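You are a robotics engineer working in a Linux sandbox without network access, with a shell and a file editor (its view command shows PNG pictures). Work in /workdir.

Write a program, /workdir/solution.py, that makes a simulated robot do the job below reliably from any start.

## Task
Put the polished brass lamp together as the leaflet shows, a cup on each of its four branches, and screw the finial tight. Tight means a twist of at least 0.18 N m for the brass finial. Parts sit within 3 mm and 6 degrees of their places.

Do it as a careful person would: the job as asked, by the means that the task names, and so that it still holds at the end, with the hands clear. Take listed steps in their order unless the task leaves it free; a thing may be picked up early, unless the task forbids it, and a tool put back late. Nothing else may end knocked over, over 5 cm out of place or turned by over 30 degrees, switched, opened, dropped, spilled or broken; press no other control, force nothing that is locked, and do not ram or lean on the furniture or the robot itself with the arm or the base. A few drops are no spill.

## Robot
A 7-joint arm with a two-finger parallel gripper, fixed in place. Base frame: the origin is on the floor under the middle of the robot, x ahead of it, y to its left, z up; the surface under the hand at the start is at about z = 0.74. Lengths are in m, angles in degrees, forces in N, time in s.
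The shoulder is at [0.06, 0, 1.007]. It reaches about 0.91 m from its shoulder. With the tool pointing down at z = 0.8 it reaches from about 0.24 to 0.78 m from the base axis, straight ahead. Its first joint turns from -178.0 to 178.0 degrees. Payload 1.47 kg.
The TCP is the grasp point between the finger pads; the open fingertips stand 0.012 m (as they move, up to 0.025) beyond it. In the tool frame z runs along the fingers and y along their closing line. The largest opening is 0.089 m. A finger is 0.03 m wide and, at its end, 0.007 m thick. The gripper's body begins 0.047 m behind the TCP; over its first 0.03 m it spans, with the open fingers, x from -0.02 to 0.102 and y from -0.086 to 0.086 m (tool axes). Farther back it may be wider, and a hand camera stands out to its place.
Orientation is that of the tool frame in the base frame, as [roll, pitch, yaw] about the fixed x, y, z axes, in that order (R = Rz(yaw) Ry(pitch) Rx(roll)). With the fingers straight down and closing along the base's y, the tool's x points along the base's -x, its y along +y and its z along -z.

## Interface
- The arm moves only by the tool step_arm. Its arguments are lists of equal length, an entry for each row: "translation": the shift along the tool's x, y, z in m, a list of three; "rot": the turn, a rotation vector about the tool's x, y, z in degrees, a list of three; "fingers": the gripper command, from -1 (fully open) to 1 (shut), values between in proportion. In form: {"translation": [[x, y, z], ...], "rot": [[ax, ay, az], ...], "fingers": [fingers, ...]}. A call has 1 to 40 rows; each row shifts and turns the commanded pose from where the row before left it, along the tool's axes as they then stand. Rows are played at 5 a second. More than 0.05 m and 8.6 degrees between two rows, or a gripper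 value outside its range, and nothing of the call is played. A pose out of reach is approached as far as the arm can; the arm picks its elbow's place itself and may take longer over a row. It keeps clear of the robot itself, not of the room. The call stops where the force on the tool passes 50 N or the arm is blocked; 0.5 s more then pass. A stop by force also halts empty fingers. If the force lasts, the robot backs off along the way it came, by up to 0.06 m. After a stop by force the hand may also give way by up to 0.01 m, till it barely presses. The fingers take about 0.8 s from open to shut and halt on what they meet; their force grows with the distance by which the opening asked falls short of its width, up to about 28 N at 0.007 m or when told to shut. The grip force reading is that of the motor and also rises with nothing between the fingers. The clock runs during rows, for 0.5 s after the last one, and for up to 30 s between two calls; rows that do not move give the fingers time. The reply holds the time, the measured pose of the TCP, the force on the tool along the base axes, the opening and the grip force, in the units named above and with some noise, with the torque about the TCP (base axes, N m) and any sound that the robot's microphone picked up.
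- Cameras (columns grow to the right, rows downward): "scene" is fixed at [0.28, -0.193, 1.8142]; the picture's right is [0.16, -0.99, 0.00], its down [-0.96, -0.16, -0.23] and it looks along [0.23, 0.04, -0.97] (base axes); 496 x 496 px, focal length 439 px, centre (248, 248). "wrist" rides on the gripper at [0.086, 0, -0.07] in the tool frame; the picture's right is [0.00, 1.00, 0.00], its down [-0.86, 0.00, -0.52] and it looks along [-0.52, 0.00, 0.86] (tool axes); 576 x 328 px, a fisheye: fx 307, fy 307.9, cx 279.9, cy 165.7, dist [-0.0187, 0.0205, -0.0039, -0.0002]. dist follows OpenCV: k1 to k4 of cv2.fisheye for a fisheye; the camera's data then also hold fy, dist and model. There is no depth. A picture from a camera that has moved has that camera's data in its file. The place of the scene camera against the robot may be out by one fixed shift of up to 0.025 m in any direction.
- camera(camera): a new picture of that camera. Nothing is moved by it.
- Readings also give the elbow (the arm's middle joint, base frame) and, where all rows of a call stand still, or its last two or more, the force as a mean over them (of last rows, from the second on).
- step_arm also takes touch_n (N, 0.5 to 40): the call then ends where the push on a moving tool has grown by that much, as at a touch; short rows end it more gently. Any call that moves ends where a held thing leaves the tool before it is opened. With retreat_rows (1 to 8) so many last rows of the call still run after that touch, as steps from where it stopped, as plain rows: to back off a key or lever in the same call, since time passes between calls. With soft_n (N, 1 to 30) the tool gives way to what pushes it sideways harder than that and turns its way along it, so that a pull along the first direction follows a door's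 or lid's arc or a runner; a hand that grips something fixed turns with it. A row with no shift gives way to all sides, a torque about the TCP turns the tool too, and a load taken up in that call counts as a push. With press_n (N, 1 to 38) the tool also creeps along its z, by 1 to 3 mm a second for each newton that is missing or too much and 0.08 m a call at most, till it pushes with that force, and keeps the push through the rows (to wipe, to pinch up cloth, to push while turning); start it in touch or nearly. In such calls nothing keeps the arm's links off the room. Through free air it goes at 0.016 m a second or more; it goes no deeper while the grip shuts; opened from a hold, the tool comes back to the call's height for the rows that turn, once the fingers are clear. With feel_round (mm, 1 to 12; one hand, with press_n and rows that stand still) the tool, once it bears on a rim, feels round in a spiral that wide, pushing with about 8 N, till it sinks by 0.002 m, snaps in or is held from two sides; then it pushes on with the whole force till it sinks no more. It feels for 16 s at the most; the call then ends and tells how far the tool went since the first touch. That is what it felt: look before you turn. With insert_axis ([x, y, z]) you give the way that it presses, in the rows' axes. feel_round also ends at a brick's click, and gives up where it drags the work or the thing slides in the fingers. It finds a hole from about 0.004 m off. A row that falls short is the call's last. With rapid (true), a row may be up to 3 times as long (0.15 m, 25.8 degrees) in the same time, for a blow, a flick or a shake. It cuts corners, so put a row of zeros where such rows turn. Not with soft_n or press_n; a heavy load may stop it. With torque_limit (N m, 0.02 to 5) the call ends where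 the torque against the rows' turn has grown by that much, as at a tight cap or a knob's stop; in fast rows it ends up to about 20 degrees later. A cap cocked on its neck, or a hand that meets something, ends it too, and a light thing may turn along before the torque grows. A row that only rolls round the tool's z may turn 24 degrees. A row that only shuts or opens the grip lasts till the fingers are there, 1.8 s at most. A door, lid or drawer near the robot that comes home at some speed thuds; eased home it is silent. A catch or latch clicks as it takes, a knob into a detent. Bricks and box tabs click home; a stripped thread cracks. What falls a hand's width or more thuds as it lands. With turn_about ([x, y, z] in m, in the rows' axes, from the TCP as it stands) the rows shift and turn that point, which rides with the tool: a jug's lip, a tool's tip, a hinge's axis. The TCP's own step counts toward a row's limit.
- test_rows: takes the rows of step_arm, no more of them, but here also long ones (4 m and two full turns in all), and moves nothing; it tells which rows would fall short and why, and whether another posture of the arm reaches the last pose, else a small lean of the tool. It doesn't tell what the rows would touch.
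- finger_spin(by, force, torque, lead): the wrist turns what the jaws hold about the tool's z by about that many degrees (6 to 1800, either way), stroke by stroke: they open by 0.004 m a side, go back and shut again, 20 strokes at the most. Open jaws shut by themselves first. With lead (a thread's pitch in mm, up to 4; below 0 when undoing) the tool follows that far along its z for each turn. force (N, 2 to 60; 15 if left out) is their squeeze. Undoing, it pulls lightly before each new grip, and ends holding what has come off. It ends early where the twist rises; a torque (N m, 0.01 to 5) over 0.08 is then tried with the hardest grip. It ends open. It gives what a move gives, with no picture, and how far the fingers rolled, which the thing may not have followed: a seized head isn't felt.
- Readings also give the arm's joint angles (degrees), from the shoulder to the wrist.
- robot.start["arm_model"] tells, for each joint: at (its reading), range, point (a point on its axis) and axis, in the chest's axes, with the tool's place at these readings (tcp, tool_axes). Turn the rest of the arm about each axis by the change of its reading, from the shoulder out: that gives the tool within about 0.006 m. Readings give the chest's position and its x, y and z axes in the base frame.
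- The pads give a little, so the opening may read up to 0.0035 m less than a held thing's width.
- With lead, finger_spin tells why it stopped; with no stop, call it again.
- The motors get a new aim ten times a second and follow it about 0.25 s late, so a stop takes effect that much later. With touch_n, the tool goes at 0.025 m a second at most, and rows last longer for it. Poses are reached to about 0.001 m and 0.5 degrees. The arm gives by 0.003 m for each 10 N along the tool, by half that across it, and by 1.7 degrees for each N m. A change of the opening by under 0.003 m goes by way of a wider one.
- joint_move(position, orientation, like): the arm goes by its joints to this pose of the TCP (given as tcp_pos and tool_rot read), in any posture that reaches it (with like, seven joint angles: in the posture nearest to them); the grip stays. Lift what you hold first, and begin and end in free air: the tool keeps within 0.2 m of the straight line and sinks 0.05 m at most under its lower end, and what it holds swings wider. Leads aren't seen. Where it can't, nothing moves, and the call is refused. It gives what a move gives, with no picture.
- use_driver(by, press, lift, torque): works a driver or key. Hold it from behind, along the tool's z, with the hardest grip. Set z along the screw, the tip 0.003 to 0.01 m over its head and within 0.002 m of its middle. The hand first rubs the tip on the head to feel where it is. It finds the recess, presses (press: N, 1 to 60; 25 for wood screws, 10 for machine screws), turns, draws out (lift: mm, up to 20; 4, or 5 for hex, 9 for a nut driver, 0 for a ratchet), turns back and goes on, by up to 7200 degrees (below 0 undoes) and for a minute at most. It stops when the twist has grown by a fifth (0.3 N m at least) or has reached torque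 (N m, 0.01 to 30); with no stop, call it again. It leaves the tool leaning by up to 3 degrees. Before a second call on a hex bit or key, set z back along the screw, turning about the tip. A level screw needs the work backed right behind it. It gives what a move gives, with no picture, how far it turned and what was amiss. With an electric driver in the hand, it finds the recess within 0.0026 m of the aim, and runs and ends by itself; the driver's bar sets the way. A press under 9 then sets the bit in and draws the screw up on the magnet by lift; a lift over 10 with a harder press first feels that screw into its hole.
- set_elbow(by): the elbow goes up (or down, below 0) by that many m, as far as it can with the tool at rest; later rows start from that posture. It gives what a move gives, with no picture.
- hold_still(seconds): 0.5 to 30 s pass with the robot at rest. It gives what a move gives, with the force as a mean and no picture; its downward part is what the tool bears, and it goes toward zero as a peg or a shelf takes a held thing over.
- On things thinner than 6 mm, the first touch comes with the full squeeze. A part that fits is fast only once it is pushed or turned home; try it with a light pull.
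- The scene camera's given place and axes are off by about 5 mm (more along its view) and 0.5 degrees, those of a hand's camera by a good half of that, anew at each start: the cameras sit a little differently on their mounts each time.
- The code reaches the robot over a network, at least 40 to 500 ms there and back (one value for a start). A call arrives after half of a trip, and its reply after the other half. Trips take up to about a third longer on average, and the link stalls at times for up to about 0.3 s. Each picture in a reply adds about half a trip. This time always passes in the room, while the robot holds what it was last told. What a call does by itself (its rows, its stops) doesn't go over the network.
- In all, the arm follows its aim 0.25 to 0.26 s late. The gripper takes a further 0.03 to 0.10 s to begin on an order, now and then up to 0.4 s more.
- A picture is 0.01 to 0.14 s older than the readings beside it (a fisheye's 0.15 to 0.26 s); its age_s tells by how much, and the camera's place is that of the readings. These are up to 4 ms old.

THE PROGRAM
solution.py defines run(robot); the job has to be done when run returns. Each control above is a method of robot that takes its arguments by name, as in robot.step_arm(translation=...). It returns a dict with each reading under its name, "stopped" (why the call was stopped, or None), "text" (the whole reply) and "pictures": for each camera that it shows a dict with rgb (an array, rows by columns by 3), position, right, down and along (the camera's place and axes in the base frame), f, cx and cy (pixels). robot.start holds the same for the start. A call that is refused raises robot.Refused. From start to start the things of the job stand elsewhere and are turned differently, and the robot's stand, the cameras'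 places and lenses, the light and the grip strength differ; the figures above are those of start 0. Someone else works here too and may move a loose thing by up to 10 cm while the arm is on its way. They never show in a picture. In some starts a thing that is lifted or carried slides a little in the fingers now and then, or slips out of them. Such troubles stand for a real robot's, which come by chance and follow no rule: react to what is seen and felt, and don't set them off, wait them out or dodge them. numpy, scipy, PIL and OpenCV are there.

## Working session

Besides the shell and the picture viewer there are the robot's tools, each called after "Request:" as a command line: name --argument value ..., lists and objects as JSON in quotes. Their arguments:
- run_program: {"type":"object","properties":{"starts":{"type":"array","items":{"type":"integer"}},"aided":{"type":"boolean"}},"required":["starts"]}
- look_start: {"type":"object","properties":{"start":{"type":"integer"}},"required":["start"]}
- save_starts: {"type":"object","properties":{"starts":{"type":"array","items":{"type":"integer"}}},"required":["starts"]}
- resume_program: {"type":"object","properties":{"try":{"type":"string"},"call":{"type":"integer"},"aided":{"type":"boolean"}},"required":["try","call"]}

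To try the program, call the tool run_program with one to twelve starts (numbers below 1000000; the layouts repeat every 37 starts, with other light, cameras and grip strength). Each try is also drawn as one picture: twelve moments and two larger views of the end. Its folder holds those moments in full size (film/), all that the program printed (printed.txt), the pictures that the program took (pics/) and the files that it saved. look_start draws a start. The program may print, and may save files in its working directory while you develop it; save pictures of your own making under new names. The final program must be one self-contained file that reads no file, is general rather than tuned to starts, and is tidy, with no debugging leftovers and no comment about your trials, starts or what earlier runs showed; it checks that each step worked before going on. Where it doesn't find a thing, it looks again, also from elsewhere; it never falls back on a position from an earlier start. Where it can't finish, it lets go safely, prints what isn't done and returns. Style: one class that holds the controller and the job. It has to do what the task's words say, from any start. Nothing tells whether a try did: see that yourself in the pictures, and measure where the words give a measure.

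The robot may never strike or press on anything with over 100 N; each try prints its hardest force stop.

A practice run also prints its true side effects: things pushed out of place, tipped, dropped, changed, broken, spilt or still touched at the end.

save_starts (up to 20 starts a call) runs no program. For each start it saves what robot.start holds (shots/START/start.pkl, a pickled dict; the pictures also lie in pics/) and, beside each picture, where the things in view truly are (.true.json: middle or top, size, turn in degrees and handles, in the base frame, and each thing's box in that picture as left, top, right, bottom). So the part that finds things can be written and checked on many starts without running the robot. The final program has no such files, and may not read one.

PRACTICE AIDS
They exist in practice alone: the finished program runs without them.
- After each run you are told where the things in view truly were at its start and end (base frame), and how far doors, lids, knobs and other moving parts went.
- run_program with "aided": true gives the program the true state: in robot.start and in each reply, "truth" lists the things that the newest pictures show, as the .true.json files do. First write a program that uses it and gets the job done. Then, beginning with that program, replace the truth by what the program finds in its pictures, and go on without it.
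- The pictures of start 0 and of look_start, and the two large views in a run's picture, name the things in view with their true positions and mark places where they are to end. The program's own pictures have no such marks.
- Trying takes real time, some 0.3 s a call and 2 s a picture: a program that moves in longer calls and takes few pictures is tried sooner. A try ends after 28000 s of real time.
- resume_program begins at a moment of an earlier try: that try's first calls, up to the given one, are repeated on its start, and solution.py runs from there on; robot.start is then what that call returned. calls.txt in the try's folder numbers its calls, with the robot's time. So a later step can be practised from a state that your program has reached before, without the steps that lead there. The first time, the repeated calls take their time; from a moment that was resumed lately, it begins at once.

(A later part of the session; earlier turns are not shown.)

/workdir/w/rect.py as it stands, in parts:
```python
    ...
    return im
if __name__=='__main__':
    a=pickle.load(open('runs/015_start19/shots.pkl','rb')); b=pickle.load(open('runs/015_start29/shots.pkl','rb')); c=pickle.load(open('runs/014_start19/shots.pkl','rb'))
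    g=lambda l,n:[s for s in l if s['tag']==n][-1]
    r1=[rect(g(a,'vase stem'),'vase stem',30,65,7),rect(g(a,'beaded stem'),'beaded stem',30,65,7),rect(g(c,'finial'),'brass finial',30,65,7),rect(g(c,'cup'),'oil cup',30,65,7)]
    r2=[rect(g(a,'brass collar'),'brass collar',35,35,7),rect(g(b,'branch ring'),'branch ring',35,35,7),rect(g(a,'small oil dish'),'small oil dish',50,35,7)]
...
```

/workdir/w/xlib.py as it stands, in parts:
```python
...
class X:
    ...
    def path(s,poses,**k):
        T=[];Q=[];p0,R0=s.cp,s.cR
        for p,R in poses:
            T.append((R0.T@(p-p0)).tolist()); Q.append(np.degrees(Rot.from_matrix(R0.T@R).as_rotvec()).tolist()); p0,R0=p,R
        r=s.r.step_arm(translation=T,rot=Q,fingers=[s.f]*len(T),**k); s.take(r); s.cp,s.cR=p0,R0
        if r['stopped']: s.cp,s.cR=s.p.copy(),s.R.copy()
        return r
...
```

View /workdir/w/m0.png

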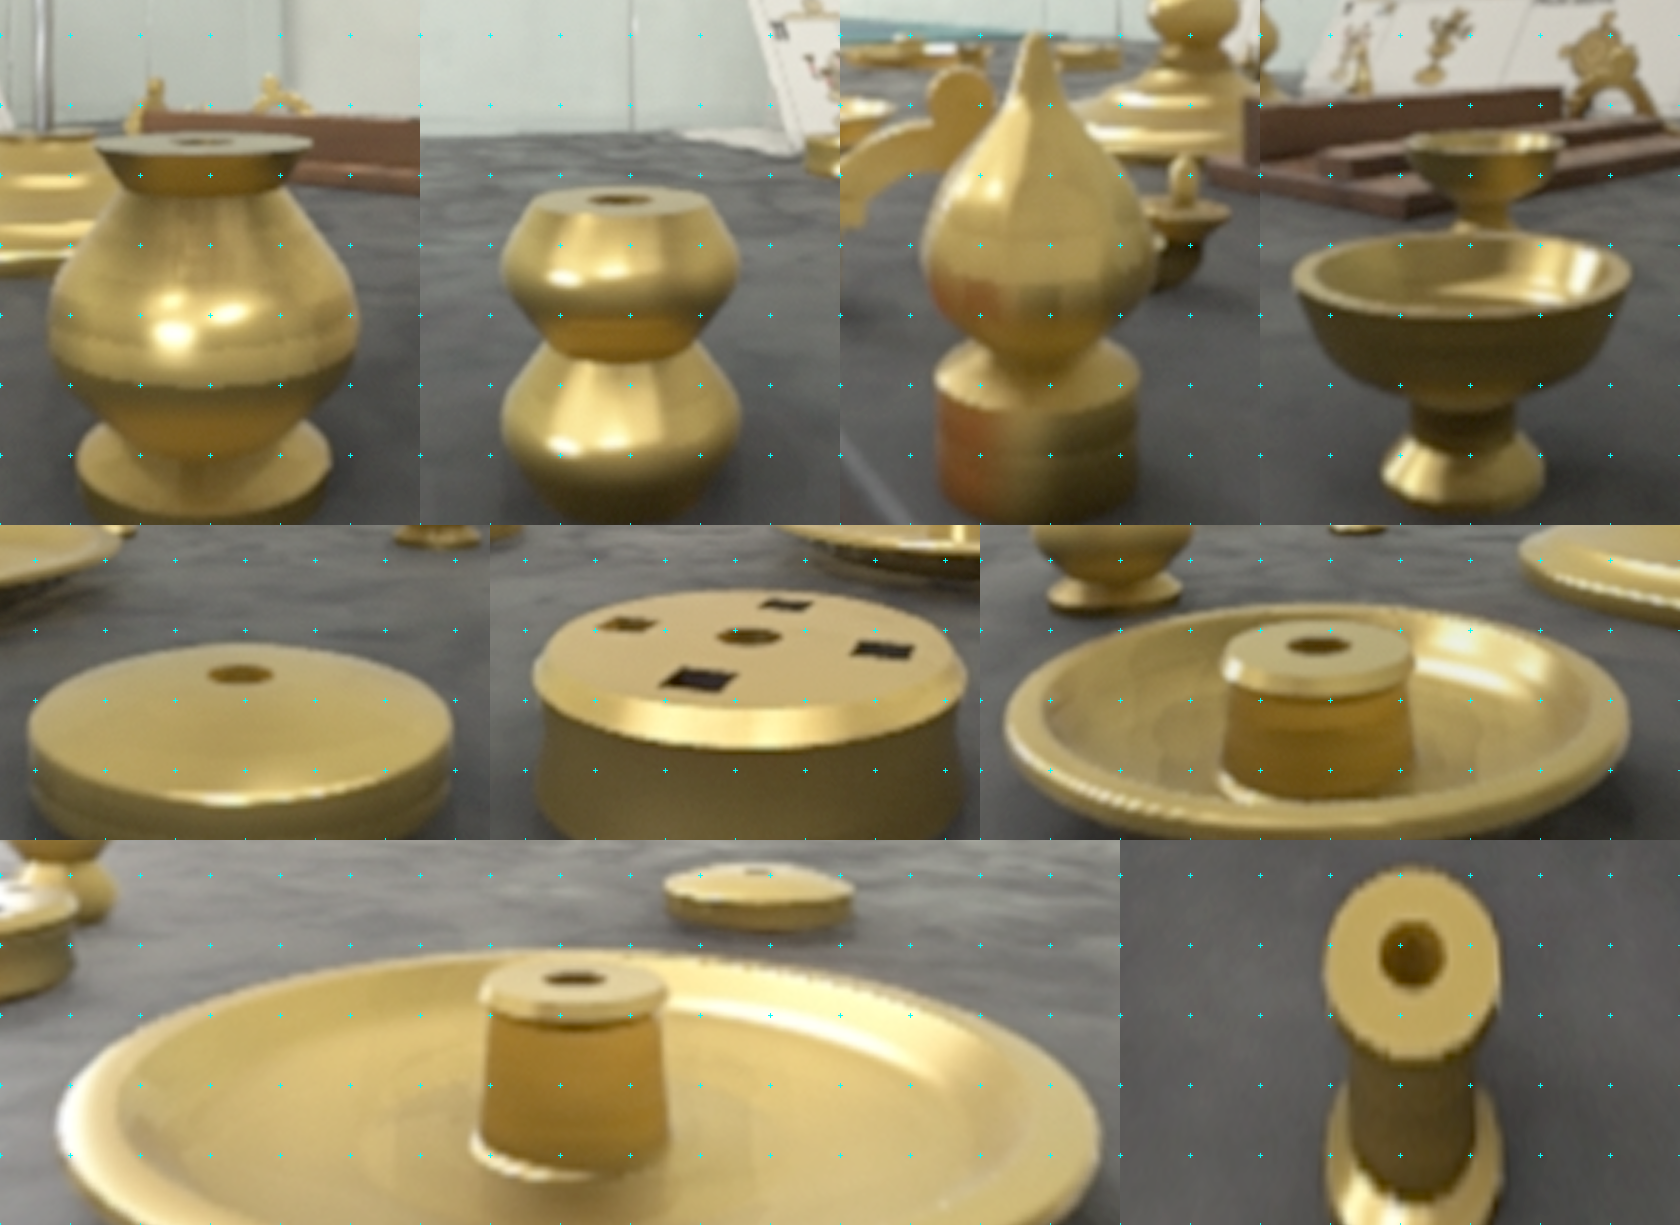

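```bash
mkdir -p /workdir/w/src; cd /workdir; cat > w/src/a_geometry.py <<'E'
"""Assemble the brass lamp: find the parts with the hand camera, stack them on the rod,
plug in the branches, screw the finial tight and set a cup on each branch.

Poses are 4 x 4 matrices in the base frame, lengths are in m (shape tables: mm), angles in degrees.
"""
import itertools
import time
from types import SimpleNamespace as Record

import cv2
import numpy as np
from scipy import ndimage
from scipy.optimize import linear_sum_assignment
from scipy.spatial import ConvexHull, cKDTree
from scipy.spatial.transform import Rotation

MM = 0.001
X, Y, Z = np.eye(3)


# ---------------------------------------------------------------- geometry

def norm(v):
    return np.linalg.norm(v, axis=-1)


def unit(v):
    return v / np.maximum(norm(v), 1e-12)[..., None]


def dot(a, b):
    return np.einsum('...i,...i->...', a, b)


def wrap(angle):
    return (angle + 180) % 360 - 180


def heading(v):
    return np.degrees(np.arctan2(v[1], v[0]))


def pose(rotation=np.eye(3), place=(0, 0, 0)):
    T = np.eye(4)
    T[:3, :3], T[:3, 3] = rotation, place
    return T


def shift(by):
    return pose(place=by)


def turn(axis, angle=1.0, about=(0, 0, 0)):
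    """Rotation by the vector axis * angle about a point."""
    R = cv2.Rodrigues(np.radians(np.asarray(axis, float) * angle))[0]
    return pose(R, about - R @ about)


def inverse(T):
    return pose(T[:3, :3].T, -T[:3, :3].T @ T[:3, 3])


def apply(T, points):
    return np.asarray(points) @ T[:3, :3].T + T[:3, 3]


def rotation_vector(R):
    return Rotation.from_matrix(R[:3, :3]).as_rotvec(degrees=True)


def apart(A, B):
    """Distance and angle between two poses."""
    cosine = (np.sum(A[:3, :3] * B[:3, :3]) - 1) / 2
    return norm(A[:3, 3] - B[:3, 3]), np.degrees(np.arccos(np.clip(cosine, -1, 1)))


def lean(T):
    """Angle between a pose's z axis and the vertical."""
    return np.degrees(np.arccos(np.clip(T[2, 2], -1, 1)))


E
cat > w/src/b_shapes.py <<'E'
# ---------------------------------------------------------------- shapes

def loft(loops):
    """Closed surface through a row of loops (mm): its triangles, and its edges as
    rows of start, end and the normals of the two faces that meet there."""
    v = np.asarray(loops, float) * MM
    v = np.concatenate([0 * v[:1] + v[0].mean(0), v, 0 * v[:1] + v[-1].mean(0)])
    w = np.roll(v, -1, 1)
    n = unit(np.cross(w[1:] - v[:-1], v[1:] - w[:-1]))
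    faces = np.concatenate([np.stack([v[:-1], w[:-1], w[1:]], 2), np.stack([v[:-1], w[1:], v[1:]], 2)])
    edges = np.concatenate([np.stack([v[1:-1], w[1:-1], n[:-1], n[1:]], 2),
                            np.stack([v[:-1], v[1:], n, np.roll(n, 1, 1)], 2)])
    return Record(faces=faces.reshape(-1, 3, 3), edges=edges.reshape(-1, 4, 3))


def lathe(profile, sides=32):
    """Body of revolution about z from (radius, height) pairs."""
    a = np.arange(sides) * 2 * np.pi / sides
    grow = 1 + (np.pi / sides) ** 2 / 3
    return loft([np.c_[r * grow * np.cos(a), r * grow * np.sin(a), z + 0 * a] for r, z in profile])


def box(x, y, z):
    return loft([[(x[0], y[0], h), (x[1], y[0], h), (x[1], y[1], h), (x[0], y[1], h)] for h in z])


def band(stations, half):
    """Flat bar in the x-z plane from rows of x, z of its upper and x, z of its lower edge."""
    return loft([[(c, -half, d), (c, half, d), (a, half, b), (a, -half, b)] for a, b, c, d in stations])


def placed(mesh, T):
    edges = mesh.edges @ T[:3, :3].T
    edges[:, :2] += T[:3, 3]
    return Record(faces=apply(T, mesh.faces), edges=edges)


def joined(meshes):
    return Record(faces=np.concatenate([m.faces for m in meshes]), edges=np.concatenate([m.edges for m in meshes]))


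def cloud(mesh, spacing):
    """Points spread over a mesh's surface."""
    sides = mesh.faces[:, 1:] - mesh.faces[:, :1]
    area = norm(np.cross(sides[:, 0], sides[:, 1])) / 2
    rng = np.random.default_rng(0)
    which = rng.choice(len(area), int(6 * area.sum() / spacing ** 2) + 1, p=area / area.sum())
    uv = rng.random((len(which), 2))
    uv = np.where(uv.sum(1, keepdims=True) > 1, 1 - uv, uv)
    points = np.r_[mesh.edges[:, 0], mesh.faces[which, 0] + np.einsum('nk,nki->ni', uv, sides[which])]
    return points[np.unique(np.round(points / spacing), axis=0, return_index=True)[1]]


E
cat > w/src/d_vision.py <<'E'
# ---------------------------------------------------------------- vision

def project(view, points):
    """Pixels of base-frame points in a fisheye picture."""
    c = (points - view.camera[:3, 3]) @ view.camera[:3, :3]
    r = np.maximum(np.hypot(c[..., 0], c[..., 1]), 1e-9)
    angle = np.minimum(np.arctan2(r, c[..., 2]), 1.5)
    bent = angle * np.polyval([*view.dist[::-1], 1], angle ** 2)
    return view.centre + view.focal * c[..., :2] * (bent / r)[..., None]


def in_frame(view, pixels, margin=2):
    return ((pixels > margin) & (pixels < np.array(view.colour.shape[1::-1]) - 1 - margin)).all(-1)


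def sample(image, pixels):
    """Values of an image at an (n, m, 2) array of pixels."""
    return cv2.remap(image, pixels.astype(np.float32), None, cv2.INTER_LINEAR, borderMode=cv2.BORDER_REPLICATE)


def nearness(faces, eye, points):
    """For each line of sight: the point's distance over that of the first face hit, 0 for no hit."""
    v = faces - eye
    normal = np.cross(v[:, 1] - v[:, 0], v[:, 2] - v[:, 0])
    volume = dot(normal, v[:, 0])
    v, normal, volume = (a[volume < -1e-15] for a in (v, normal, volume))
    corners, rays = unit(v), points - eye
    middle = unit(corners.sum(1))
    i, j = np.nonzero(middle @ unit(rays).T >= dot(corners, middle[:, None]).min(1, initial=1)[:, None])
    hit = (dot(np.cross(v, np.roll(v, -1, 1))[i], rays[j][:, None]) <= 0).all(1)
    result = np.zeros(len(points))
    np.maximum.at(result, j[hit], (dot(normal[i], rays[j]) / volume[i])[hit])
    return result


def contour(mesh, T, view, others=None, count=200):
    """Points on the edges of a mesh that a view shows, in the mesh's frame, with the edges'
    directions (the body lies to their left) and whether they are on its outline."""
    eye = apply(inverse(T), view.camera[:3, 3])
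    a, b, n1, n2 = mesh.edges.transpose(1, 0, 2)
    front1, front2 = dot(eye - a, n1) > 0, dot(eye - a, n2) > 0
    keep = np.flatnonzero((front1 != front2) | (front1 & (dot(n1, n2) < SHARP)))
    keep = keep[dot(np.cross(n1[keep], n2[keep]), (b - a)[keep]) < 0]
    a, along, rim = a[keep], (b - a)[keep], (front1 != front2)[keep]
    across = np.cross(unit(a - eye), along) / norm(a - eye)[:, None]
    ends = np.cumsum(norm(across)) * view.focal[0]
    step = max(2.0, ends[-1] / (2 * count))
    s = np.arange(step / 2, ends[-1], step)
    i = np.searchsorted(ends, s)
    t = 1 - (ends[i] - s) / (norm(across[i]) * view.focal[0])
    points, rim = a[i] + t[:, None] * along[i], rim[i]
    side = np.sign(dot(across[i], (n1 + n2)[keep][i]))[:, None]
    probes = points + unit(across[i]) * side * rim[:, None] * 0.4 * MM
    near = nearness(mesh.faces, eye, probes)
    seen = (near < 1 + MM / norm(points - eye)) & in_frame(view, project(view, apply(T, points)))
    if others is not None:
        other = nearness(others, view.camera[:3, 3], apply(T, probes))
        seen &= other < 1.01
        near = np.maximum(near, other)
    return Record(points=points[seen], along=(unit(along[i]) * side)[seen], outer=(rim & (near == 0))[seen],
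                  share=seen.mean() if len(seen) else 0, step=step, edge=keep[i][seen], t=t[seen], rim=rim[seen])


def contour_pixels(line, T, view):
    """Pixels of a contour and its outward normals in the picture."""
    pixels = project(view, apply(T, line.points))
    tangent = unit(project(view, apply(T, line.points + 0.1 * MM * line.along)) - pixels)
    return pixels, np.c_[-tangent[:, 1], tangent[:, 0]]


def find_edges(view, pixels, normals, outer, reach):
    """Offset along each normal to the likeliest edge in the picture, and how clear that edge is (0 to 1)."""
    s = np.arange(-reach - 1, reach + 1.1, 0.5)
    spots = pixels[:, None] + normals[:, None] * s[:, None]
    slope = sample(view.slope, spots).reshape(len(pixels), len(s), 2, 4)
    across = np.einsum('nsdc,nd->nsc', slope, normals)
    along = np.einsum('nsdc,nd->nsc', slope, normals[:, ::-1] * [1, -1])
    strength = norm(across[..., :3])
    clear = strength / (strength + view.grain) * strength ** 2 / (strength ** 2 + 3 * norm(along[..., :3]) ** 2 + 1e-9)
    fading = ndimage.maximum_filter1d(np.clip(-across[..., 3] / 0.1, 0, 1), 5, axis=1)
    merit = clear * np.where(outer[:, None], 0.35 + 0.65 * fading, 1) * np.exp(-0.7 * (s / reach) ** 2)
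    peak = (strength[:, 1:-1] >= strength[:, :-2]) & (strength[:, 1:-1] > strength[:, 2:])
    rows = np.arange(len(pixels))
    k = np.argmax(merit[:, 1:-1] * peak, 1) + 1
    before, at, after = strength[rows, k - 1], strength[rows, k], strength[rows, k + 1]
    fine = 0.25 * (after - before) / np.maximum(2 * at - before - after, 1e-6)
    return s[k] + np.clip(fine, -0.25, 0.25), clear[rows, k] * peak[rows, k - 1]


def edge_terms(line, T, view, reach):
    """Residuals (px) and weights of a contour, its base-frame points, and each residual's gradient by its point."""
    pixels, normals = contour_pixels(line, T, view)
    offset, clear = find_edges(view, pixels, normals, line.outer, reach)
    points = apply(T, line.points)
    gradient = dot(project(view, points[:, None] + 0.1 * MM * np.eye(3)) - pixels[:, None], normals[:, None]) / (0.1 * MM)
    weight = clear * np.where(line.outer, 1, 0.6) / (1 + (offset / (0.25 * reach)) ** 2)
    return Record(offset=offset, clear=clear, weight=weight, points=points, gradient=gradient)


E
cat > w/dev.py <<'E'
import pickle,glob,sys,os
for f in ('a_geometry','b_shapes','d_vision'): exec(open(f'/workdir/w/src/{f}.py').read())
np.set_printoptions(precision=4,suppress=True,linewidth=170)
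SHARP=0.55
def mkview(pic,gamma=1.0):
    cam=pose(np.array([pic['right'],pic['down'],pic['along']]).T,pic['position'])
    U,_,Vt=np.linalg.svd(cam[:3,:3]); cam[:3,:3]=U@Vt
    rgb=pic['rgb'].astype(np.float32)
    sm=cv2.GaussianBlur(rgb,(0,0),1.0); lum=sm.mean(2)
    m=(lum>25)&(lum<110)&(np.abs(sm[...,0]/sm[...,2].clip(1)-1.1)<0.4); m[215:]=False
    wb=np.median(sm[m],0) if m.sum()>2000 else np.ones(3); wb=wb/wb.mean()
    c=(rgb/wb).astype(np.float32); sm=cv2.GaussianBlur(c,(0,0),0.7)
    br=(sm[...,1]-0.4*sm[...,0]-0.6*sm[...,2])/(sm[...,1]+20)
    br=np.clip((br-0.04)/0.12,0,1)
    g=255*(sm/255)**gamma
    st=np.dstack([g,br]).astype(np.float32)
    slope=np.dstack([cv2.Scharr(st,-1,1,0,scale=1/32),cv2.Scharr(st,-1,0,1,scale=1/32)])
    return Record(camera=cam,given=cam.copy(),dist=pic['dist'],centre=np.array([pic['cx'],pic['cy']]),focal=np.array([pic['f'],pic['fy']]),colour=c,rgb=pic['rgb'],brass=br,slope=slope,grain=4.0,wb=wb)
def shots(run):
    out=[]
    for s in pickle.load(open(f'/workdir/runs/{run}/shots.pkl','rb')):
        if 'dist' not in s['pic']: continue
        v=mkview(s['pic']); v.tag=s['tag']; v.truth=s['truth']; v.width=s['w']; v.tool=pose(s['R'],s['p']); out.append(v)
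    return out
def overlay(view,items,zoom=3,size=(130,110),at=None):
    im=np.ascontiguousarray(view.rgb[...,::-1]); im=(255*(im/255.)**0.8).astype(np.uint8)
    px=[contour_pixels(l,T,view)[0] for l,T in items]
    c=np.concatenate(px); c=(c.min(0)+c.max(0))/2 if at is None else at
    o=c-np.array(size)/2
    M=np.array([[zoom,0,-o[0]*zoom],[0,zoom,-o[1]*zoom]],float)
    im=cv2.warpAffine(im,M,(int(size[0]*zoom),int(size[1]*zoom)),flags=cv2.INTER_CUBIC)
    for (l,T),p in zip(items,px):
        for q,k in zip((p-o)*zoom,l.outer): cv2.circle(im,(int(q[0]*8),int(q[1]*8)),8,(0,255,0) if k else (255,0,255),-1,cv2.LINE_AA,3)
    return im
def sheet(ims,cols,out='/workdir/w/m0.png'):
    ims=list(ims)
    while len(ims)%cols: ims.append(ims[0]*0)
    cv2.imwrite(out,np.vstack([np.hstack(ims[i:i+cols]) for i in range(0,len(ims),cols)]))
E
python - <<'E'
exec(open('w/dev.py').read())
for run in ['004_start0','015_start19','015_start29','014_start19','011_start2','011_start26']:
    V=shots(run)
    M=np.array([inverse(v.tool)@v.camera for v in V])
    print(run,'wb',np.array([v.wb for v in V])[::3].round(2).tolist())
    print(M[:,:3,3].mean(0)*1e3,M[:,:3,3].std(0)*1e3,M[:,:3,2].mean(0),M[:,:3,0].mean(0))
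    d=np.array([v.camera[:3,3]-apply(v.tool,[0.0863,0,-0.0703]) for v in V])*1e3; print('   base bias',d.mean(0),d.std(0))
print(pickle.load(open('runs/015_start19/shots.pkl','rb'))[1]['pic'].__repr__()[-500:])
E
```

```text
004_start0 wb [[1.0299999713897705, 1.0099999904632568, 0.9700000286102295], [1.0299999713897705, 1.0099999904632568, 0.9599999785423279], [1.0299999713897705, 1.0, 0.9599999785423279], [1.0299999713897705, 1.0, 0.9700000286102295], [1.0199999809265137, 1.0099999904632568, 0.9800000190734863], [1.0299999713897705, 1.0099999904632568, 0.9599999785423279]]
[ 86.5854  -0.4155 -70.6658] [0.2309 0.2287 0.2955] [-0.5166  0.0003  0.8562] [ 0.0001  1.     -0.0003]
   base bias [-0.3848 -0.4163  0.2941] [0.1639 0.2288 0.3062]
015_start19 wb [[1.0099999904632568, 1.0099999904632568, 0.9800000190734863], [1.0199999809265137, 1.0199999809265137, 0.9700000286102295], [1.0099999904632568, 1.0099999904632568, 0.9800000190734863], [1.0, 1.0099999904632568, 0.9900000095367432], [1.0199999809265137, 1.0099999904632568, 0.9700000286102295], [1.0199999809265137, 1.0099999904632568, 0.9599999785423279]]
[ 86.3389   0.1017 -70.3661] [0.2384 0.3307 0.1411] [-0.5167  0.0001  0.8562] [0.0002 1.     0.    ]
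   base bias [-0.2288  0.1842  0.0987] [0.1618 0.2235 0.1737]
015_start29 wb [[1.0299999713897705, 1.0, 0.9700000286102295], [1.0299999713897705, 1.0099999904632568, 0.9599999785423279], [1.0399999618530273, 1.0099999904632568, 0.9599999785423279], [1.0199999809265137, 1.0099999904632568, 0.9700000286102295], [1.0199999809265137, 1.0, 0.9700000286102295], [1.0299999713897705, 1.0099999904632568, 0.949999988079071], [1.0399999618530273, 1.0099999904632568, 0.9599999785423279]]
[ 86.2659  -0.1206 -70.4861] [0.3542 0.3893 0.2148] [-0.517  -0.0003  0.856 ] [-0.0002  1.      0.0002]
   base bias [-0.4059  0.155   0.2628] [0.187  0.2215 0.1778]
014_start19 wb [[1.0399999618530273, 1.0199999809265137, 0.9399999976158142], [1.0299999713897705, 1.0199999809265137, 0.949999988079071], [1.0299999713897705, 1.0199999809265137, 0.949999988079071], [1.0099999904632568, 1.0099999904632568, 0.9800000190734863], [1.0099999904632568, 1.0199999809265137, 0.9700000286102295], [1.0099999904632568, 1.0099999904632568, 0.9800000190734863]]
[ 85.9212   0.1948 -69.9601] [0.3471 0.6956 0.5331] [-0.5183  0.0016  0.8552] [ 0.0023  1.     -0.0005]
   base bias [-0.1794  0.6887  0.0433] [0.6006 0.3573 0.4345]
011_start2 wb [[1.100000023841858, 1.0199999809265137, 0.8799999952316284], [1.100000023841858, 1.0199999809265137, 0.8799999952316284], [1.1100000143051147, 1.0199999809265137, 0.8600000143051147], [1.090000033378601, 1.0299999713897705, 0.8799999952316284]]
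[ 85.9259  -0.3791 -70.4826] [0.2188 0.5505 0.351 ] [-0.5178  0.0004  0.8555] [ 0.0008  1.     -0.    ]
   base bias [-0.4589  0.265   0.0711] [0.4339 0.4055 0.3905]
011_start26 wb [[0.949999988079071, 1.0199999809265137, 1.0299999713897705], [0.9599999785423279, 1.0199999809265137, 1.0299999713897705], [0.9399999976158142, 1.0199999809265137, 1.0499999523162842], [0.9399999976158142, 1.0199999809265137, 1.0399999618530273]]
[ 86.3648   0.4474 -70.3626] [0.3657 0.7193 0.2805] [-0.5165 -0.0001  0.8563] [0.0006 1.     0.0005]
   base bias [ 0.343  -0.4693  0.1372] [0.2936 0.6569 0.2524]
    [179, 176, 161],
        [179, 176, 161],
        ...,
        [203, 200, 186],
        [209, 207, 192],
        [212, 209, 194]],

       [[179, 176, 162],
        [179, 176, 162],
        [178, 175, 161],
        ...,
        [201, 198, 183],
        [210, 207, 193],
        [212, 209, 194]],

       [[178, 175, 161],
        [179, 175, 162],
        [178, 175, 161],
        ...,
        [195, 191, 177],
        [209, 206, 191],
        [212, 209, 194]]], shape=(328, 576, 3), dtype=uint8)}
```

```bash
cd /workdir; cat > w/models0.py <<'E'
P={
'vase':[(4.7,8),(4.7,0),(17,0),(17,4),(12,7),(20.5,17),(22,22),(21,26),(11.5,39),(15,46),(4.7,46),(4.7,38)],
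'beaded':[(4.7,8),(4.7,0),(12,0),(17,8),(17,10),(11,19),(16.5,28),(16.5,30),(12,38),(4.7,38),(4.7,30)],
'finial':[(4,10),(4,0),(14,0),(14,14),(7.5,19),(15,27),(17,33),(15,40),(4,52),(1.2,60)],
'cup':[(3.5,8),(3.5,0),(11,0),(11,1),(7.5,8),(7.5,13),(16,17),(20,22),(22.5,28),(22,29),(20,29),(16,21),(8,19)],
'collar':[(4.7,7),(4.7,0),(24,0),(28,3),(28,9),(15,14),(4.7,16),(4.7,9)],
'ring':[(4.7,8),(4.7,0),(26,0),(28,2),(27,10),(28,18),(26,20),(4.7,20),(4.7,12)],
'small dish':[(4.7,8),(4.7,0),(20,0),(35,4),(40,10),(40,12),(37,14),(34,10),(30,6),(13,5),(12,17),(13,18),(12,20),(4.7,20),(4.7,12)],
'large dish':[(4.7,8),(4.7,0),(30,0),(60,6),(66,12),(62,15),(56,9),(14,5),(12,23),(13,24),(12,26),(4.7,26),(4.7,18)],
'slim':[(4.7,8),(4.7,0),(12,0),(12,3),(8.5,6),(8.5,24),(12,27),(12,30),(4.7,30),(4.7,22)],
'foot':[(75,0),(75,4),(70,8),(66,14),(45,20),(38,26),(22,30),(18,34),(4,34),(4,243),(3,245)],
}
NAMES={'vase stem':'vase','beaded stem':'beaded','brass finial':'finial','oil cup':'cup','brass collar':'collar','branch ring':'ring','small oil dish':'small dish','large oil dish':'large dish','slim stem':'slim','lamp foot':'foot','lamp branch':'branch'}
HEIGHT={'vase':46,'beaded':38,'finial':60,'cup':29,'collar':16,'ring':20,'small dish':20,'large dish':26,'slim':30,'foot':245}
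E
cat > w/calib.py <<'E'
exec(open('/workdir/w/dev.py').read()); exec(open('/workdir/w/models0.py').read())
import json
if os.path.exists('w/prof.json'): P.update(json.load(open('w/prof.json')))
P0={k:np.array(v,float) for k,v in P.items()}; P={k:v.copy() for k,v in P0.items()}
SIDES={'foot':64,'large dish':64,'small dish':48}
build=lambda k,p=None: lathe(P[k] if p is None else p,SIDES.get(k,32))
RUNS=['015_start19','015_start29','004_start0','005_start0','014_start19','009_start3','012_start19']
def fingers(v):
    w=v.width/2/MM; t=12+55*(np.sqrt(1-(0.6448-(0.0886-v.width)/0.11)**2)-0.7643)
    return placed(joined([box((-17,17),(w-1,w+22),(-60,t+2)),box((-17,17),(-w-22,-w+1),(-60,t+2))]),v.tool)
obs=[]; inst={}
for run in RUNS:
    for v in shots(run):
        if run=='012_start19' and not (v.tag.endswith(' pre') or v.tag.endswith(' at')): continue
        v.run=run; tr=list(v.truth or [])
        if 'start19' in run and not any(t['name']=='brass finial' for t in tr): tr.append(dict(name='brass finial',centre=[.292,-.306,.77],tilt=0))
        for t in tr:
            k=NAMES.get(t['name'])
            if k in HEIGHT and t['tilt']==0 and abs(t['centre'][2]-0.74-HEIGHT[k]/2e3)<0.002:
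                c=np.array([*t['centre'][:2],0.74]); d=norm(c-v.camera[:3,3])
                if d<(0.33 if k in('foot','large dish') else 0.24) and in_frame(v,project(v,c+Z*0.01),-20):
                    key=(run,k,*t['centre'][:2]); inst.setdefault(key,c.copy()); obs.append((v,key))
print(len(obs),len(inst))
mount={r:np.zeros(6) for r in RUNS}
def setcam(v): m=mount[v.run]; v.camera=v.given@shift(m[:3])@turn(np.degrees(m[3:]))
def solve(reach,shape,reg=0.5):
    idx={};n=0
    for r in RUNS: idx[r]=n;n+=6
    for k in inst: idx[k]=n;n+=2
    for k in P: idx[k]=n;n+=P[k].size
    H=np.zeros((n,n));g=np.zeros(n); M={k:build(k) for k in P}; D={}
    for k in P:
        D[k]=np.array([(build(k,P[k]+0.01*e.reshape(-1,2)).edges[:,:2]-M[k].edges[:,:2])/0.01 for e in np.eye(P[k].size)])
    res={k:[] for k in P}
    for v,key in obs:
        setcam(v); k=key[1]; T=shift(inst[key]); l=contour(M[k],T,v,fingers(v).faces)
        if len(l.points)<10: continue
        e=edge_terms(l,T,v,reach); R=v.camera[:3,:3]
        Jc=-np.c_[e.gradient@R,np.cross(e.points-v.camera[:3,3],e.gradient)@R]
        d=D[k][:,l.edge]; d=d[:,:,0]*(1-l.t)[None,:,None]+d[:,:,1]*l.t[None,:,None]
        Jp=dot(d,e.gradient[None]).T*shape
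        J=np.c_[Jc,e.gradient[:,:2],Jp]; ii=np.r_[idx[v.run]+np.arange(6),idx[key]+np.arange(2),idx[k]+np.arange(P[k].size)]
        w=e.weight/0.5**2*0.25
        H[np.ix_(ii,ii)]+=J.T@(J*w[:,None]); g[ii]+=J.T@(w*e.offset)
        res[k].append(np.abs(e.offset[(e.clear>0.5)]))
    for r in RUNS:
        s=np.array([.003]*3+[.006]*3); i=idx[r]+np.arange(6); H[i,i]+=1/s**2; g[i]-=mount[r]/s**2
    for k in inst:
        i=idx[k]+np.arange(2); H[i,i]+=1/.0004**2; g[i]-=(inst[k][:2]-k[2:])/.0004**2
    for k in P:
        s=np.full(P[k].shape,reg); s[(P0[k][:,1]==0)|(P0[k][:,1]==HEIGHT[k]),1]=0.003; s=s.ravel()
        i=idx[k]+np.arange(P[k].size); H[i,i]+=1/s**2; g[i]-=(P[k]-P0[k]).ravel()/s**2
    x=np.linalg.solve(H,g)
    for r in RUNS: mount[r]+=x[idx[r]:idx[r]+6]
    for k in inst: inst[k][:2]+=x[idx[k]:idx[k]+2]
    for k in P: P[k]+=x[idx[k]:idx[k]+P[k].size].reshape(-1,2)
    print(reach,shape,{k:round(float(np.median(np.concatenate(r))),2) for k,r in res.items()})
def show(kinds,per=6):
    ims=[]
    for k in kinds:
        o=[(norm(inst[key]-v.camera[:3,3]),i) for i,(v,key) in enumerate(obs) if key[1]==k]; o.sort()
        o=o[:max(per,int(len(o)*.5))]; o.sort(key=lambda a:unit(obs[a[1]][0].camera[:3,3]-inst[obs[a[1]][1]])[2])
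        for j in np.linspace(0,len(o)-1,per).round().astype(int):
            v,key=obs[o[j][1]]; setcam(v); T=shift(inst[key]); l=contour(build(k),T,v,fingers(v).faces)
            p=contour_pixels(l,T,v)[0]; ext=max(np.ptp(p[:,0])/300,np.ptp(p[:,1])/260)*1.15
            ims.append(cv2.resize(overlay(v,[(l,T)],1/ext,(300*ext,260*ext)),(300,260)))
    sheet(ims,per)
if __name__=='__main__':
    t=time.time()
    if os.path.exists('w/calib.pkl'):
        m,i=pickle.load(open('w/calib.pkl','rb')); mount.update(m); inst.update({k:v for k,v in i.items() if k in inst})
    else:
        for reach in (14,12,8,6,5): solve(reach,0)
    for reach in (5,4,3,3,2,2): solve(reach,1)
    print(time.time()-t)
    for r in RUNS: print(r,mount[r][:3]*1e3,np.degrees(mount[r][3:]))
    for k in P: print(repr(k),':',[tuple(x) for x in P[k].round(1).tolist()],',')
    pickle.dump((mount,inst),open('w/calib.pkl','wb')); json.dump({k:v.round(2).tolist() for k,v in P.items()},open('w/prof_new.json','w'))
    show(sys.argv[1].split(','))
E
python w/calib.py "vase,beaded,finial,cup,slim"
```

```text
180 40
14 0 {'vase': 3.25, 'beaded': 3.08, 'finial': 2.76, 'cup': 3.11, 'collar': 2.84, 'ring': 3.19, 'small dish': 3.2, 'large dish': 3.16, 'slim': 3.59, 'foot': 2.9}
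12 0 {'vase': 1.25, 'beaded': 1.36, 'finial': 1.26, 'cup': 1.95, 'collar': 1.75, 'ring': 1.07, 'small dish': 2.55, 'large dish': 2.6, 'slim': 1.09, 'foot': 1.95}
8 0 {'vase': 1.01, 'beaded': 0.95, 'finial': 1.04, 'cup': 1.36, 'collar': 1.45, 'ring': 0.84, 'small dish': 2.04, 'large dish': 2.21, 'slim': 0.7, 'foot': 1.64}
6 0 {'vase': 0.88, 'beaded': 0.92, 'finial': 0.97, 'cup': 1.06, 'collar': 1.33, 'ring': 0.75, 'small dish': 1.78, 'large dish': 1.95, 'slim': 0.68, 'foot': 1.46}
5 0 {'vase': 0.79, 'beaded': 0.88, 'finial': 0.95, 'cup': 1.01, 'collar': 1.28, 'ring': 0.71, 'small dish': 1.69, 'large dish': 1.77, 'slim': 0.64, 'foot': 1.37}
5 1 {'vase': 0.73, 'beaded': 0.87, 'finial': 0.92, 'cup': 0.96, 'collar': 1.23, 'ring': 0.7, 'small dish': 1.65, 'large dish': 1.72, 'slim': 0.63, 'foot': 1.34}
4 1 {'vase': 0.37, 'beaded': 0.41, 'finial': 0.48, 'cup': 0.39, 'collar': 0.51, 'ring': 0.48, 'small dish': 1.14, 'large dish': 1.26, 'slim': 0.47, 'foot': 0.87}
3 1 {'vase': 0.31, 'beaded': 0.35, 'finial': 0.44, 'cup': 0.31, 'collar': 0.38, 'ring': 0.44, 'small dish': 0.84, 'large dish': 0.98, 'slim': 0.42, 'foot': 0.63}
3 1 {'vase': 0.3, 'beaded': 0.32, 'finial': 0.41, 'cup': 0.29, 'collar': 0.34, 'ring': 0.38, 'small dish': 0.79, 'large dish': 0.83, 'slim': 0.38, 'foot': 0.55}
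2 1 {'vase': 0.29, 'beaded': 0.31, 'finial': 0.41, 'cup': 0.28, 'collar': 0.32, 'ring': 0.35, 'small dish': 0.7, 'large dish': 0.66, 'slim': 0.34, 'foot': 0.46}
2 1 {'vase': 0.28, 'beaded': 0.3, 'finial': 0.41, 'cup': 0.27, 'collar': 0.31, 'ring': 0.34, 'small dish': 0.66, 'large dish': 0.65, 'slim': 0.31, 'foot': 0.43}
47.796347856521606
015_start19 [-1.2901  0.8749  3.882 ] [-0.2806  0.0372  0.2867]
015_start29 [1.2811 0.1741 3.266 ] [-0.1203  0.2089 -0.0685]
004_start0 [2.5424 0.1006 4.1856] [ 0.0253 -0.1543  0.118 ]
005_start0 [0. 0. 0.] [0. 0. 0.]
014_start19 [-1.0532  1.3661  4.05  ] [-0.1175 -0.1286  0.1989]
009_start3 [ 1.8141 -2.7843 -2.2231] [-0.2769  0.0374  0.1794]
012_start19 [-0.44    1.3729  3.9175] [ 0.0339 -0.2     0.3204]
'vase' : [(4.7, 8.0), (4.7, 0.0), (16.9, -0.0), (17.2, 4.0), (11.6, 7.4), (20.2, 16.8), (21.1, 21.8), (20.0, 27.5), (11.1, 40.4), (15.1, 46.0), (4.6, 46.0), (4.7, 38.0)] ,
'beaded' : [(4.7, 8.0), (4.7, 0.0), (11.8, -0.0), (16.1, 7.8), (16.0, 10.7), (10.3, 19.3), (16.2, 27.8), (16.0, 31.1), (12.1, 38.0), (4.5, 38.0), (4.7, 30.0)] ,
'finial' : [(4.0, 10.0), (4.0, 0.0), (13.6, 0.0), (14.1, 15.0), (8.2, 19.1), (15.4, 26.7), (16.1, 32.8), (13.8, 39.7), (4.2, 52.0), (1.7, 60.0)] ,
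'cup' : [(3.5, 8.0), (3.5, 0.0), (9.4, 0.0), (11.1, 1.7), (7.2, 8.0), (7.6, 12.6), (17.5, 17.2), (20.2, 21.7), (22.5, 28.1), (23.1, 29.0), (20.4, 29.0), (16.0, 21.0), (8.0, 19.0)] ,
'collar' : [(4.7, 7.0), (4.7, 0.0), (21.0, 0.0), (27.7, 4.2), (28.0, 11.8), (15.6, 15.9), (4.5, 16.0), (4.7, 9.0)] ,
'ring' : [(4.7, 8.0), (4.7, 0.0), (23.9, 0.0), (28.8, 2.9), (27.3, 10.0), (28.6, 16.2), (27.0, 20.0), (4.5, 20.0), (4.7, 12.0)] ,
'small dish' : [(4.7, 8.0), (4.7, 0.0), (19.7, 0.0), (33.9, 5.1), (38.8, 11.5), (40.2, 14.8), (36.2, 15.6), (34.0, 10.0), (30.0, 6.0), (13.3, 5.0), (11.7, 17.2), (12.6, 18.9), (12.6, 20.0), (4.5, 20.0), (4.7, 12.0)] ,
'large dish' : [(4.7, 8.0), (4.7, 0.0), (30.4, -0.0), (56.9, 6.7), (66.3, 14.7), (61.1, 17.2), (56.0, 9.0), (13.5, 5.0), (11.9, 22.9), (12.7, 24.4), (12.6, 26.0), (4.4, 26.0), (4.7, 18.0)] ,
'slim' : [(4.7, 8.0), (4.7, 0.0), (11.9, -0.0), (12.1, 3.7), (8.8, 6.1), (8.7, 23.7), (11.5, 26.9), (12.1, 30.0), (4.5, 30.0), (4.7, 22.0)] ,
'foot' : [(74.5, 0.0), (75.1, 5.6), (71.1, 9.2), (65.3, 12.5), (44.6, 19.2), (37.6, 24.9), (21.8, 29.6), (18.7, 34.3), (3.3, 34.0), (3.3, 243.0), (3.0, 245.0)] ,
```

View /workdir/w/m0.png

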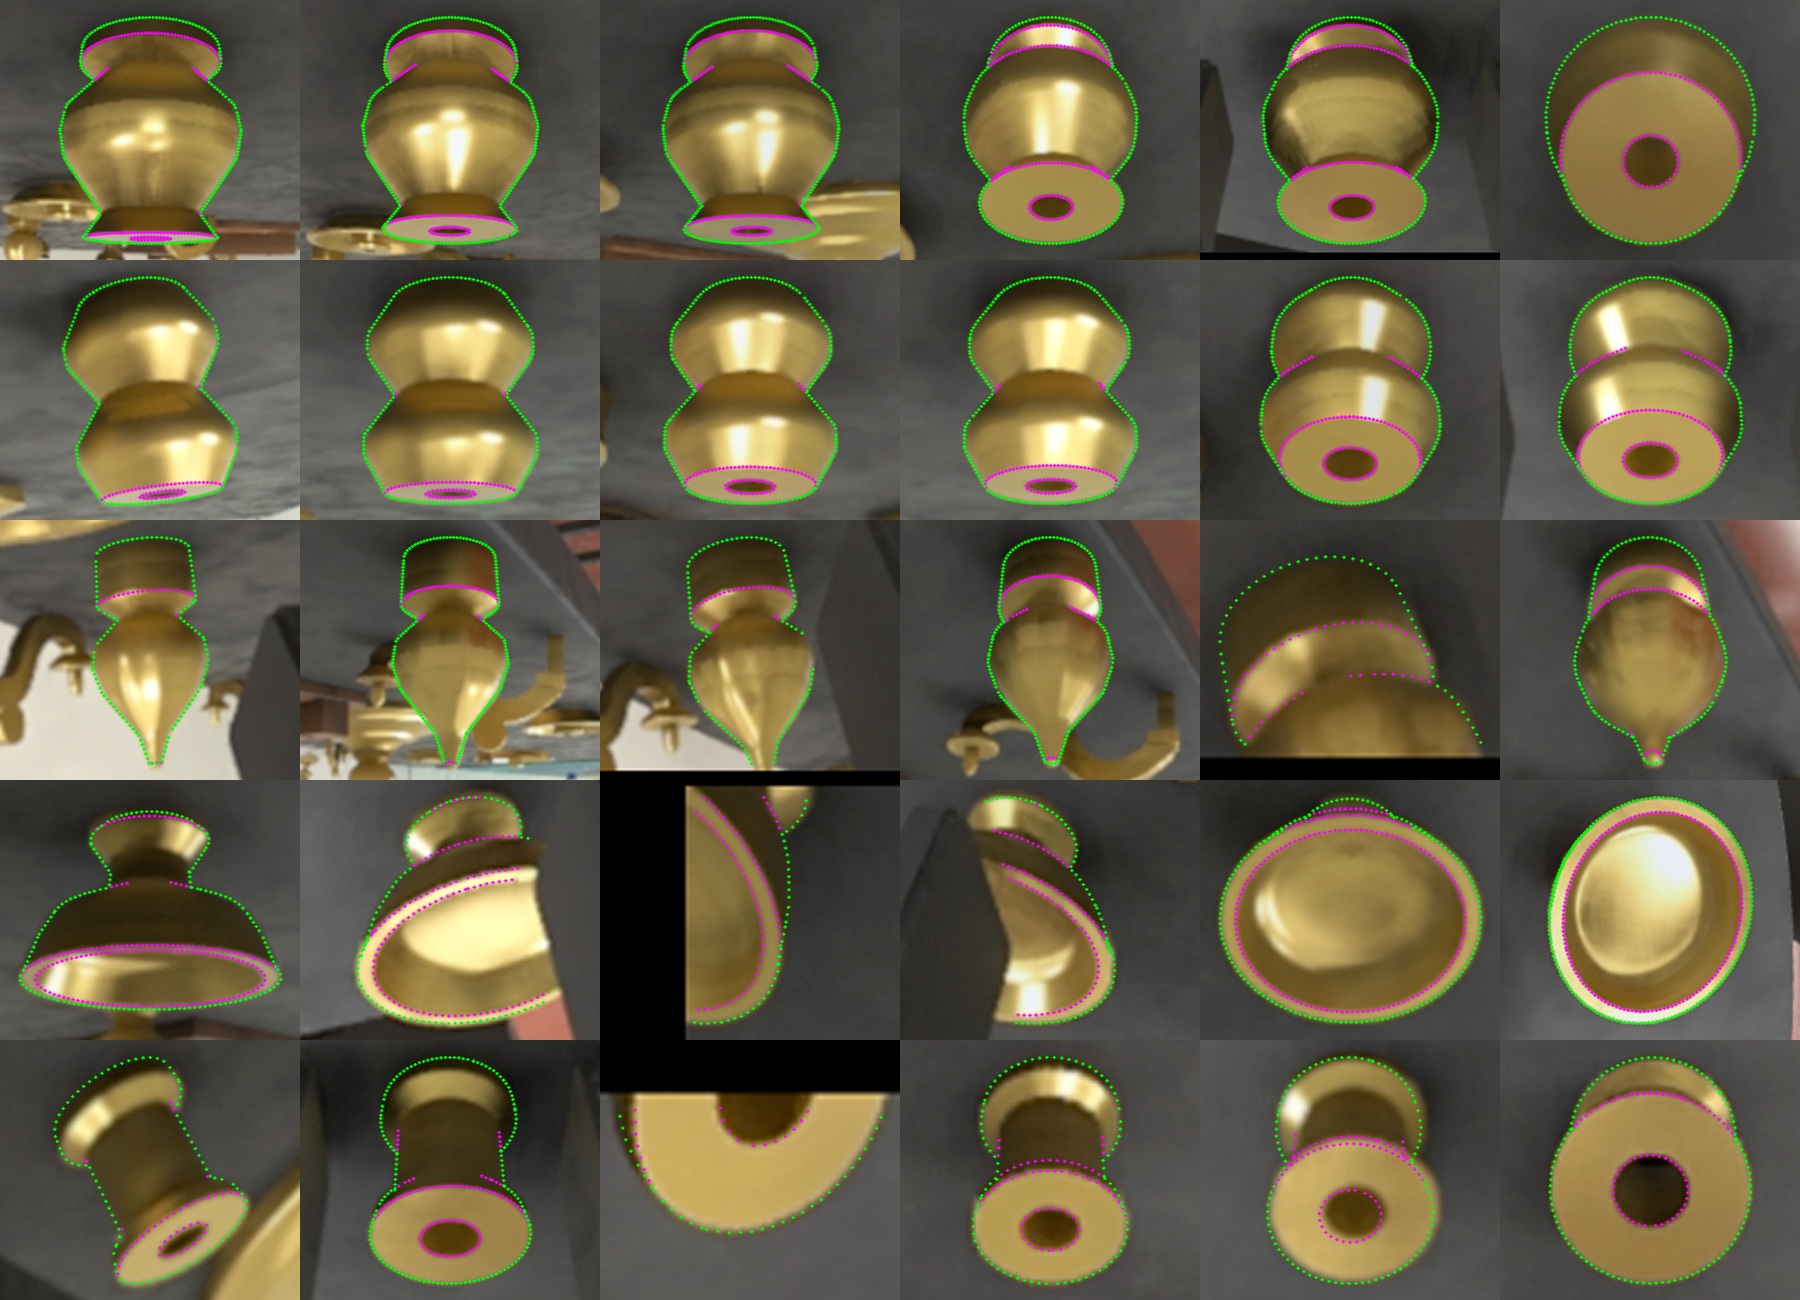

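```bash
cd /workdir; cp w/prof_new.json w/prof.json; python - <<'E'
s=open('w/calib.py').read()
s=s.replace("v.run=run; tr=list(v.truth or [])","v.run=run; tr=list(v.truth or json.load(open('shots/0/pics/000_scene.true.json'))['things'])")
s=s.replace("mount={r:np.zeros(6) for r in RUNS}","mount={r:np.zeros(7) for r in RUNS}")
s=s.replace("v.camera=v.given@shift(m[:3])@turn(np.degrees(m[3:]))","v.camera=v.given@shift(m[:3])@turn(np.degrees(m[3:6])); v.focal=np.array([307,307.9])*(1+m[6])")
s=s.replace("idx[r]=n;n+=6","idx[r]=n;n+=7").replace("np.arange(6)","np.arange(7)").replace("[.003]*3+[.006]*3","[.003]*3+[.006]*3+[FS]").replace("idx[r]:idx[r]+6","idx[r]:idx[r]+7")
s=s.replace("        d=D[k][:,l.edge]","        px,nn=contour_pixels(l,T,v); Jc=np.c_[Jc,dot(px-v.centre,nn)]\n        d=D[k][:,l.edge]")
s=s.replace("np.degrees(mount[r][3:]))","np.degrees(mount[r][3:6]),mount[r][6])").replace("import json\n","import json\nFS=float(os.environ.get('FS',0.01))\n")
open('w/calib.py','w').write(s)
E
rm w/calib.pkl; python -c "
import pickle
for r in ['015_start19','015_start29','009_start3','004_start0']:
    p=pickle.load(open('runs/'+r+'/shots.pkl','rb'))[1]['pic']; print({k:v for k,v in p.items() if k!='rgb'})"
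python w/calib.py "collar,ring,small dish,large dish,foot" | tail -19
```

```text
{'position': array([0.321 , 0.1782, 0.8435]), 'right': array([7.755e-01, 6.313e-01, 3.000e-04]), 'down': array([ 0.4367, -0.5367,  0.7219]), 'along': array([ 0.4559, -0.5598, -0.692 ]), 'f': 307.0, 'cx': 279.9, 'cy': 165.7, 'fy': 307.9, 'dist': array([-0.0187,  0.0205, -0.0039, -0.0002]), 'model': 'fisheye', 'age_s': 0.255}
{'position': array([0.3065, 0.1956, 0.8438]), 'right': array([9.245e-01, 3.812e-01, 9.000e-04]), 'down': array([ 0.2632, -0.6399,  0.722 ]), 'along': array([ 0.2757, -0.6672, -0.6919]), 'f': 307.0, 'cx': 279.9, 'cy': 165.7, 'fy': 307.9, 'dist': array([-0.0187,  0.0205, -0.0039, -0.0002]), 'model': 'fisheye', 'age_s': 0.196}
{'position': array([ 0.4688, -0.1504,  0.8592]), 'right': array([-0.3887, -0.9213, -0.0019]), 'down': array([-0.7881,  0.3315,  0.5186]), 'along': array([-0.4772,  0.2032, -0.8549]), 'f': 307.0, 'cx': 279.9, 'cy': 165.7, 'fy': 307.9, 'dist': array([-0.0187,  0.0205, -0.0039, -0.0002]), 'model': 'fisheye', 'age_s': 0.211}
{'position': array([ 0.5116, -0.1206,  1.1672]), 'right': array([-0.0021,  1.    ,  0.001 ]), 'down': array([6.269e-01, 5.000e-04, 7.791e-01]), 'along': array([ 0.7791,  0.0024, -0.6269]), 'f': 307.0, 'cx': 279.9, 'cy': 165.7, 'fy': 307.9, 'dist': array([-0.0187,  0.0205, -0.0039, -0.0002]), 'model': 'fisheye', 'age_s': 0.19}
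2 1 {'vase': 0.27, 'beaded': 0.28, 'finial': 0.36, 'cup': 0.3, 'collar': 0.3, 'ring': 0.32, 'small dish': 0.45, 'large dish': 0.58, 'slim': 0.29, 'foot': 0.42}
53.499279737472534
015_start19 [-1.1237  1.1022  3.573 ] [-0.2197 -0.0556  0.2825] 0.0023873924414377903
015_start29 [ 1.3249 -0.0467  2.6575] [-0.1926  0.2261 -0.0552] 0.0029337500737372122
004_start0 [2.4482 0.1436 3.1408] [-0.0132 -0.1617  0.1449] 0.004662085276521957
005_start0 [1.6813 0.333  4.5065] [-0.079  -0.0294  0.1556] -0.004770395178754604
014_start19 [-1.3499  1.5284  2.7851] [-0.0532 -0.0841  0.2466] 0.007391327360473294
009_start3 [ 1.9831 -2.9205 -1.7873] [-0.3249 -0.0151  0.1806] -0.002919884685115914
012_start19 [-0.323   1.3881  3.5248] [-0.026  -0.1865  0.436 ] 0.002651379484387083
'vase' : [(4.7, 8.0), (4.7, 0.0), (16.9, -0.0), (17.2, 4.0), (11.6, 7.4), (20.2, 16.6), (21.2, 21.7), (19.9, 27.9), (11.0, 40.5), (15.1, 46.0), (4.6, 46.0), (4.7, 38.0)] ,
'beaded' : [(4.7, 8.0), (4.7, 0.0), (11.9, -0.0), (16.2, 7.9), (15.9, 11.0), (10.2, 19.3), (16.2, 27.8), (15.9, 31.3), (12.1, 38.0), (4.5, 38.0), (4.7, 30.0)] ,
'finial' : [(4.0, 10.0), (4.0, 0.0), (13.6, 0.0), (14.0, 15.3), (8.4, 19.2), (15.4, 26.7), (16.1, 32.8), (13.6, 39.8), (4.2, 52.0), (1.8, 60.0)] ,
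'cup' : [(3.5, 8.0), (3.5, 0.0), (8.9, 0.0), (11.1, 1.7), (7.1, 8.0), (7.7, 12.3), (18.0, 17.7), (20.2, 21.6), (22.6, 28.2), (23.1, 29.0), (20.4, 29.0), (16.0, 21.0), (8.0, 19.0)] ,
'collar' : [(4.7, 7.0), (4.7, 0.0), (19.9, 0.0), (27.7, 4.3), (28.0, 11.9), (15.7, 16.1), (4.5, 16.0), (4.7, 9.0)] ,
'ring' : [(4.7, 8.0), (4.7, 0.0), (23.1, 0.0), (28.8, 2.9), (27.1, 10.4), (28.8, 15.6), (27.0, 20.0), (4.5, 20.0), (4.7, 12.0)] ,
'small dish' : [(4.7, 8.0), (4.7, 0.0), (19.7, 0.0), (32.3, 6.1), (39.0, 12.7), (40.0, 15.7), (35.9, 15.9), (34.0, 10.0), (30.0, 6.0), (13.3, 5.0), (11.7, 17.3), (12.2, 19.0), (12.6, 20.0), (4.5, 20.0), (4.7, 12.0)] ,
'large dish' : [(4.7, 8.0), (4.7, 0.0), (31.0, -0.0), (55.1, 6.6), (66.3, 15.2), (59.9, 16.9), (56.0, 9.0), (13.4, 4.9), (11.7, 22.9), (12.4, 24.5), (12.6, 26.0), (4.4, 26.0), (4.7, 18.0)] ,
'slim' : [(4.7, 8.0), (4.7, 0.0), (11.8, -0.0), (12.1, 3.8), (8.9, 6.3), (8.7, 23.6), (11.3, 26.9), (12.1, 30.0), (4.5, 30.0), (4.7, 22.0)] ,
'foot' : [(74.3, -0.0), (74.8, 6.6), (71.4, 9.3), (65.2, 12.5), (44.3, 18.5), (37.3, 24.3), (21.5, 29.2), (19.0, 34.2), (3.6, 34.0), (3.2, 243.0), (3.3, 245.0)] ,
```

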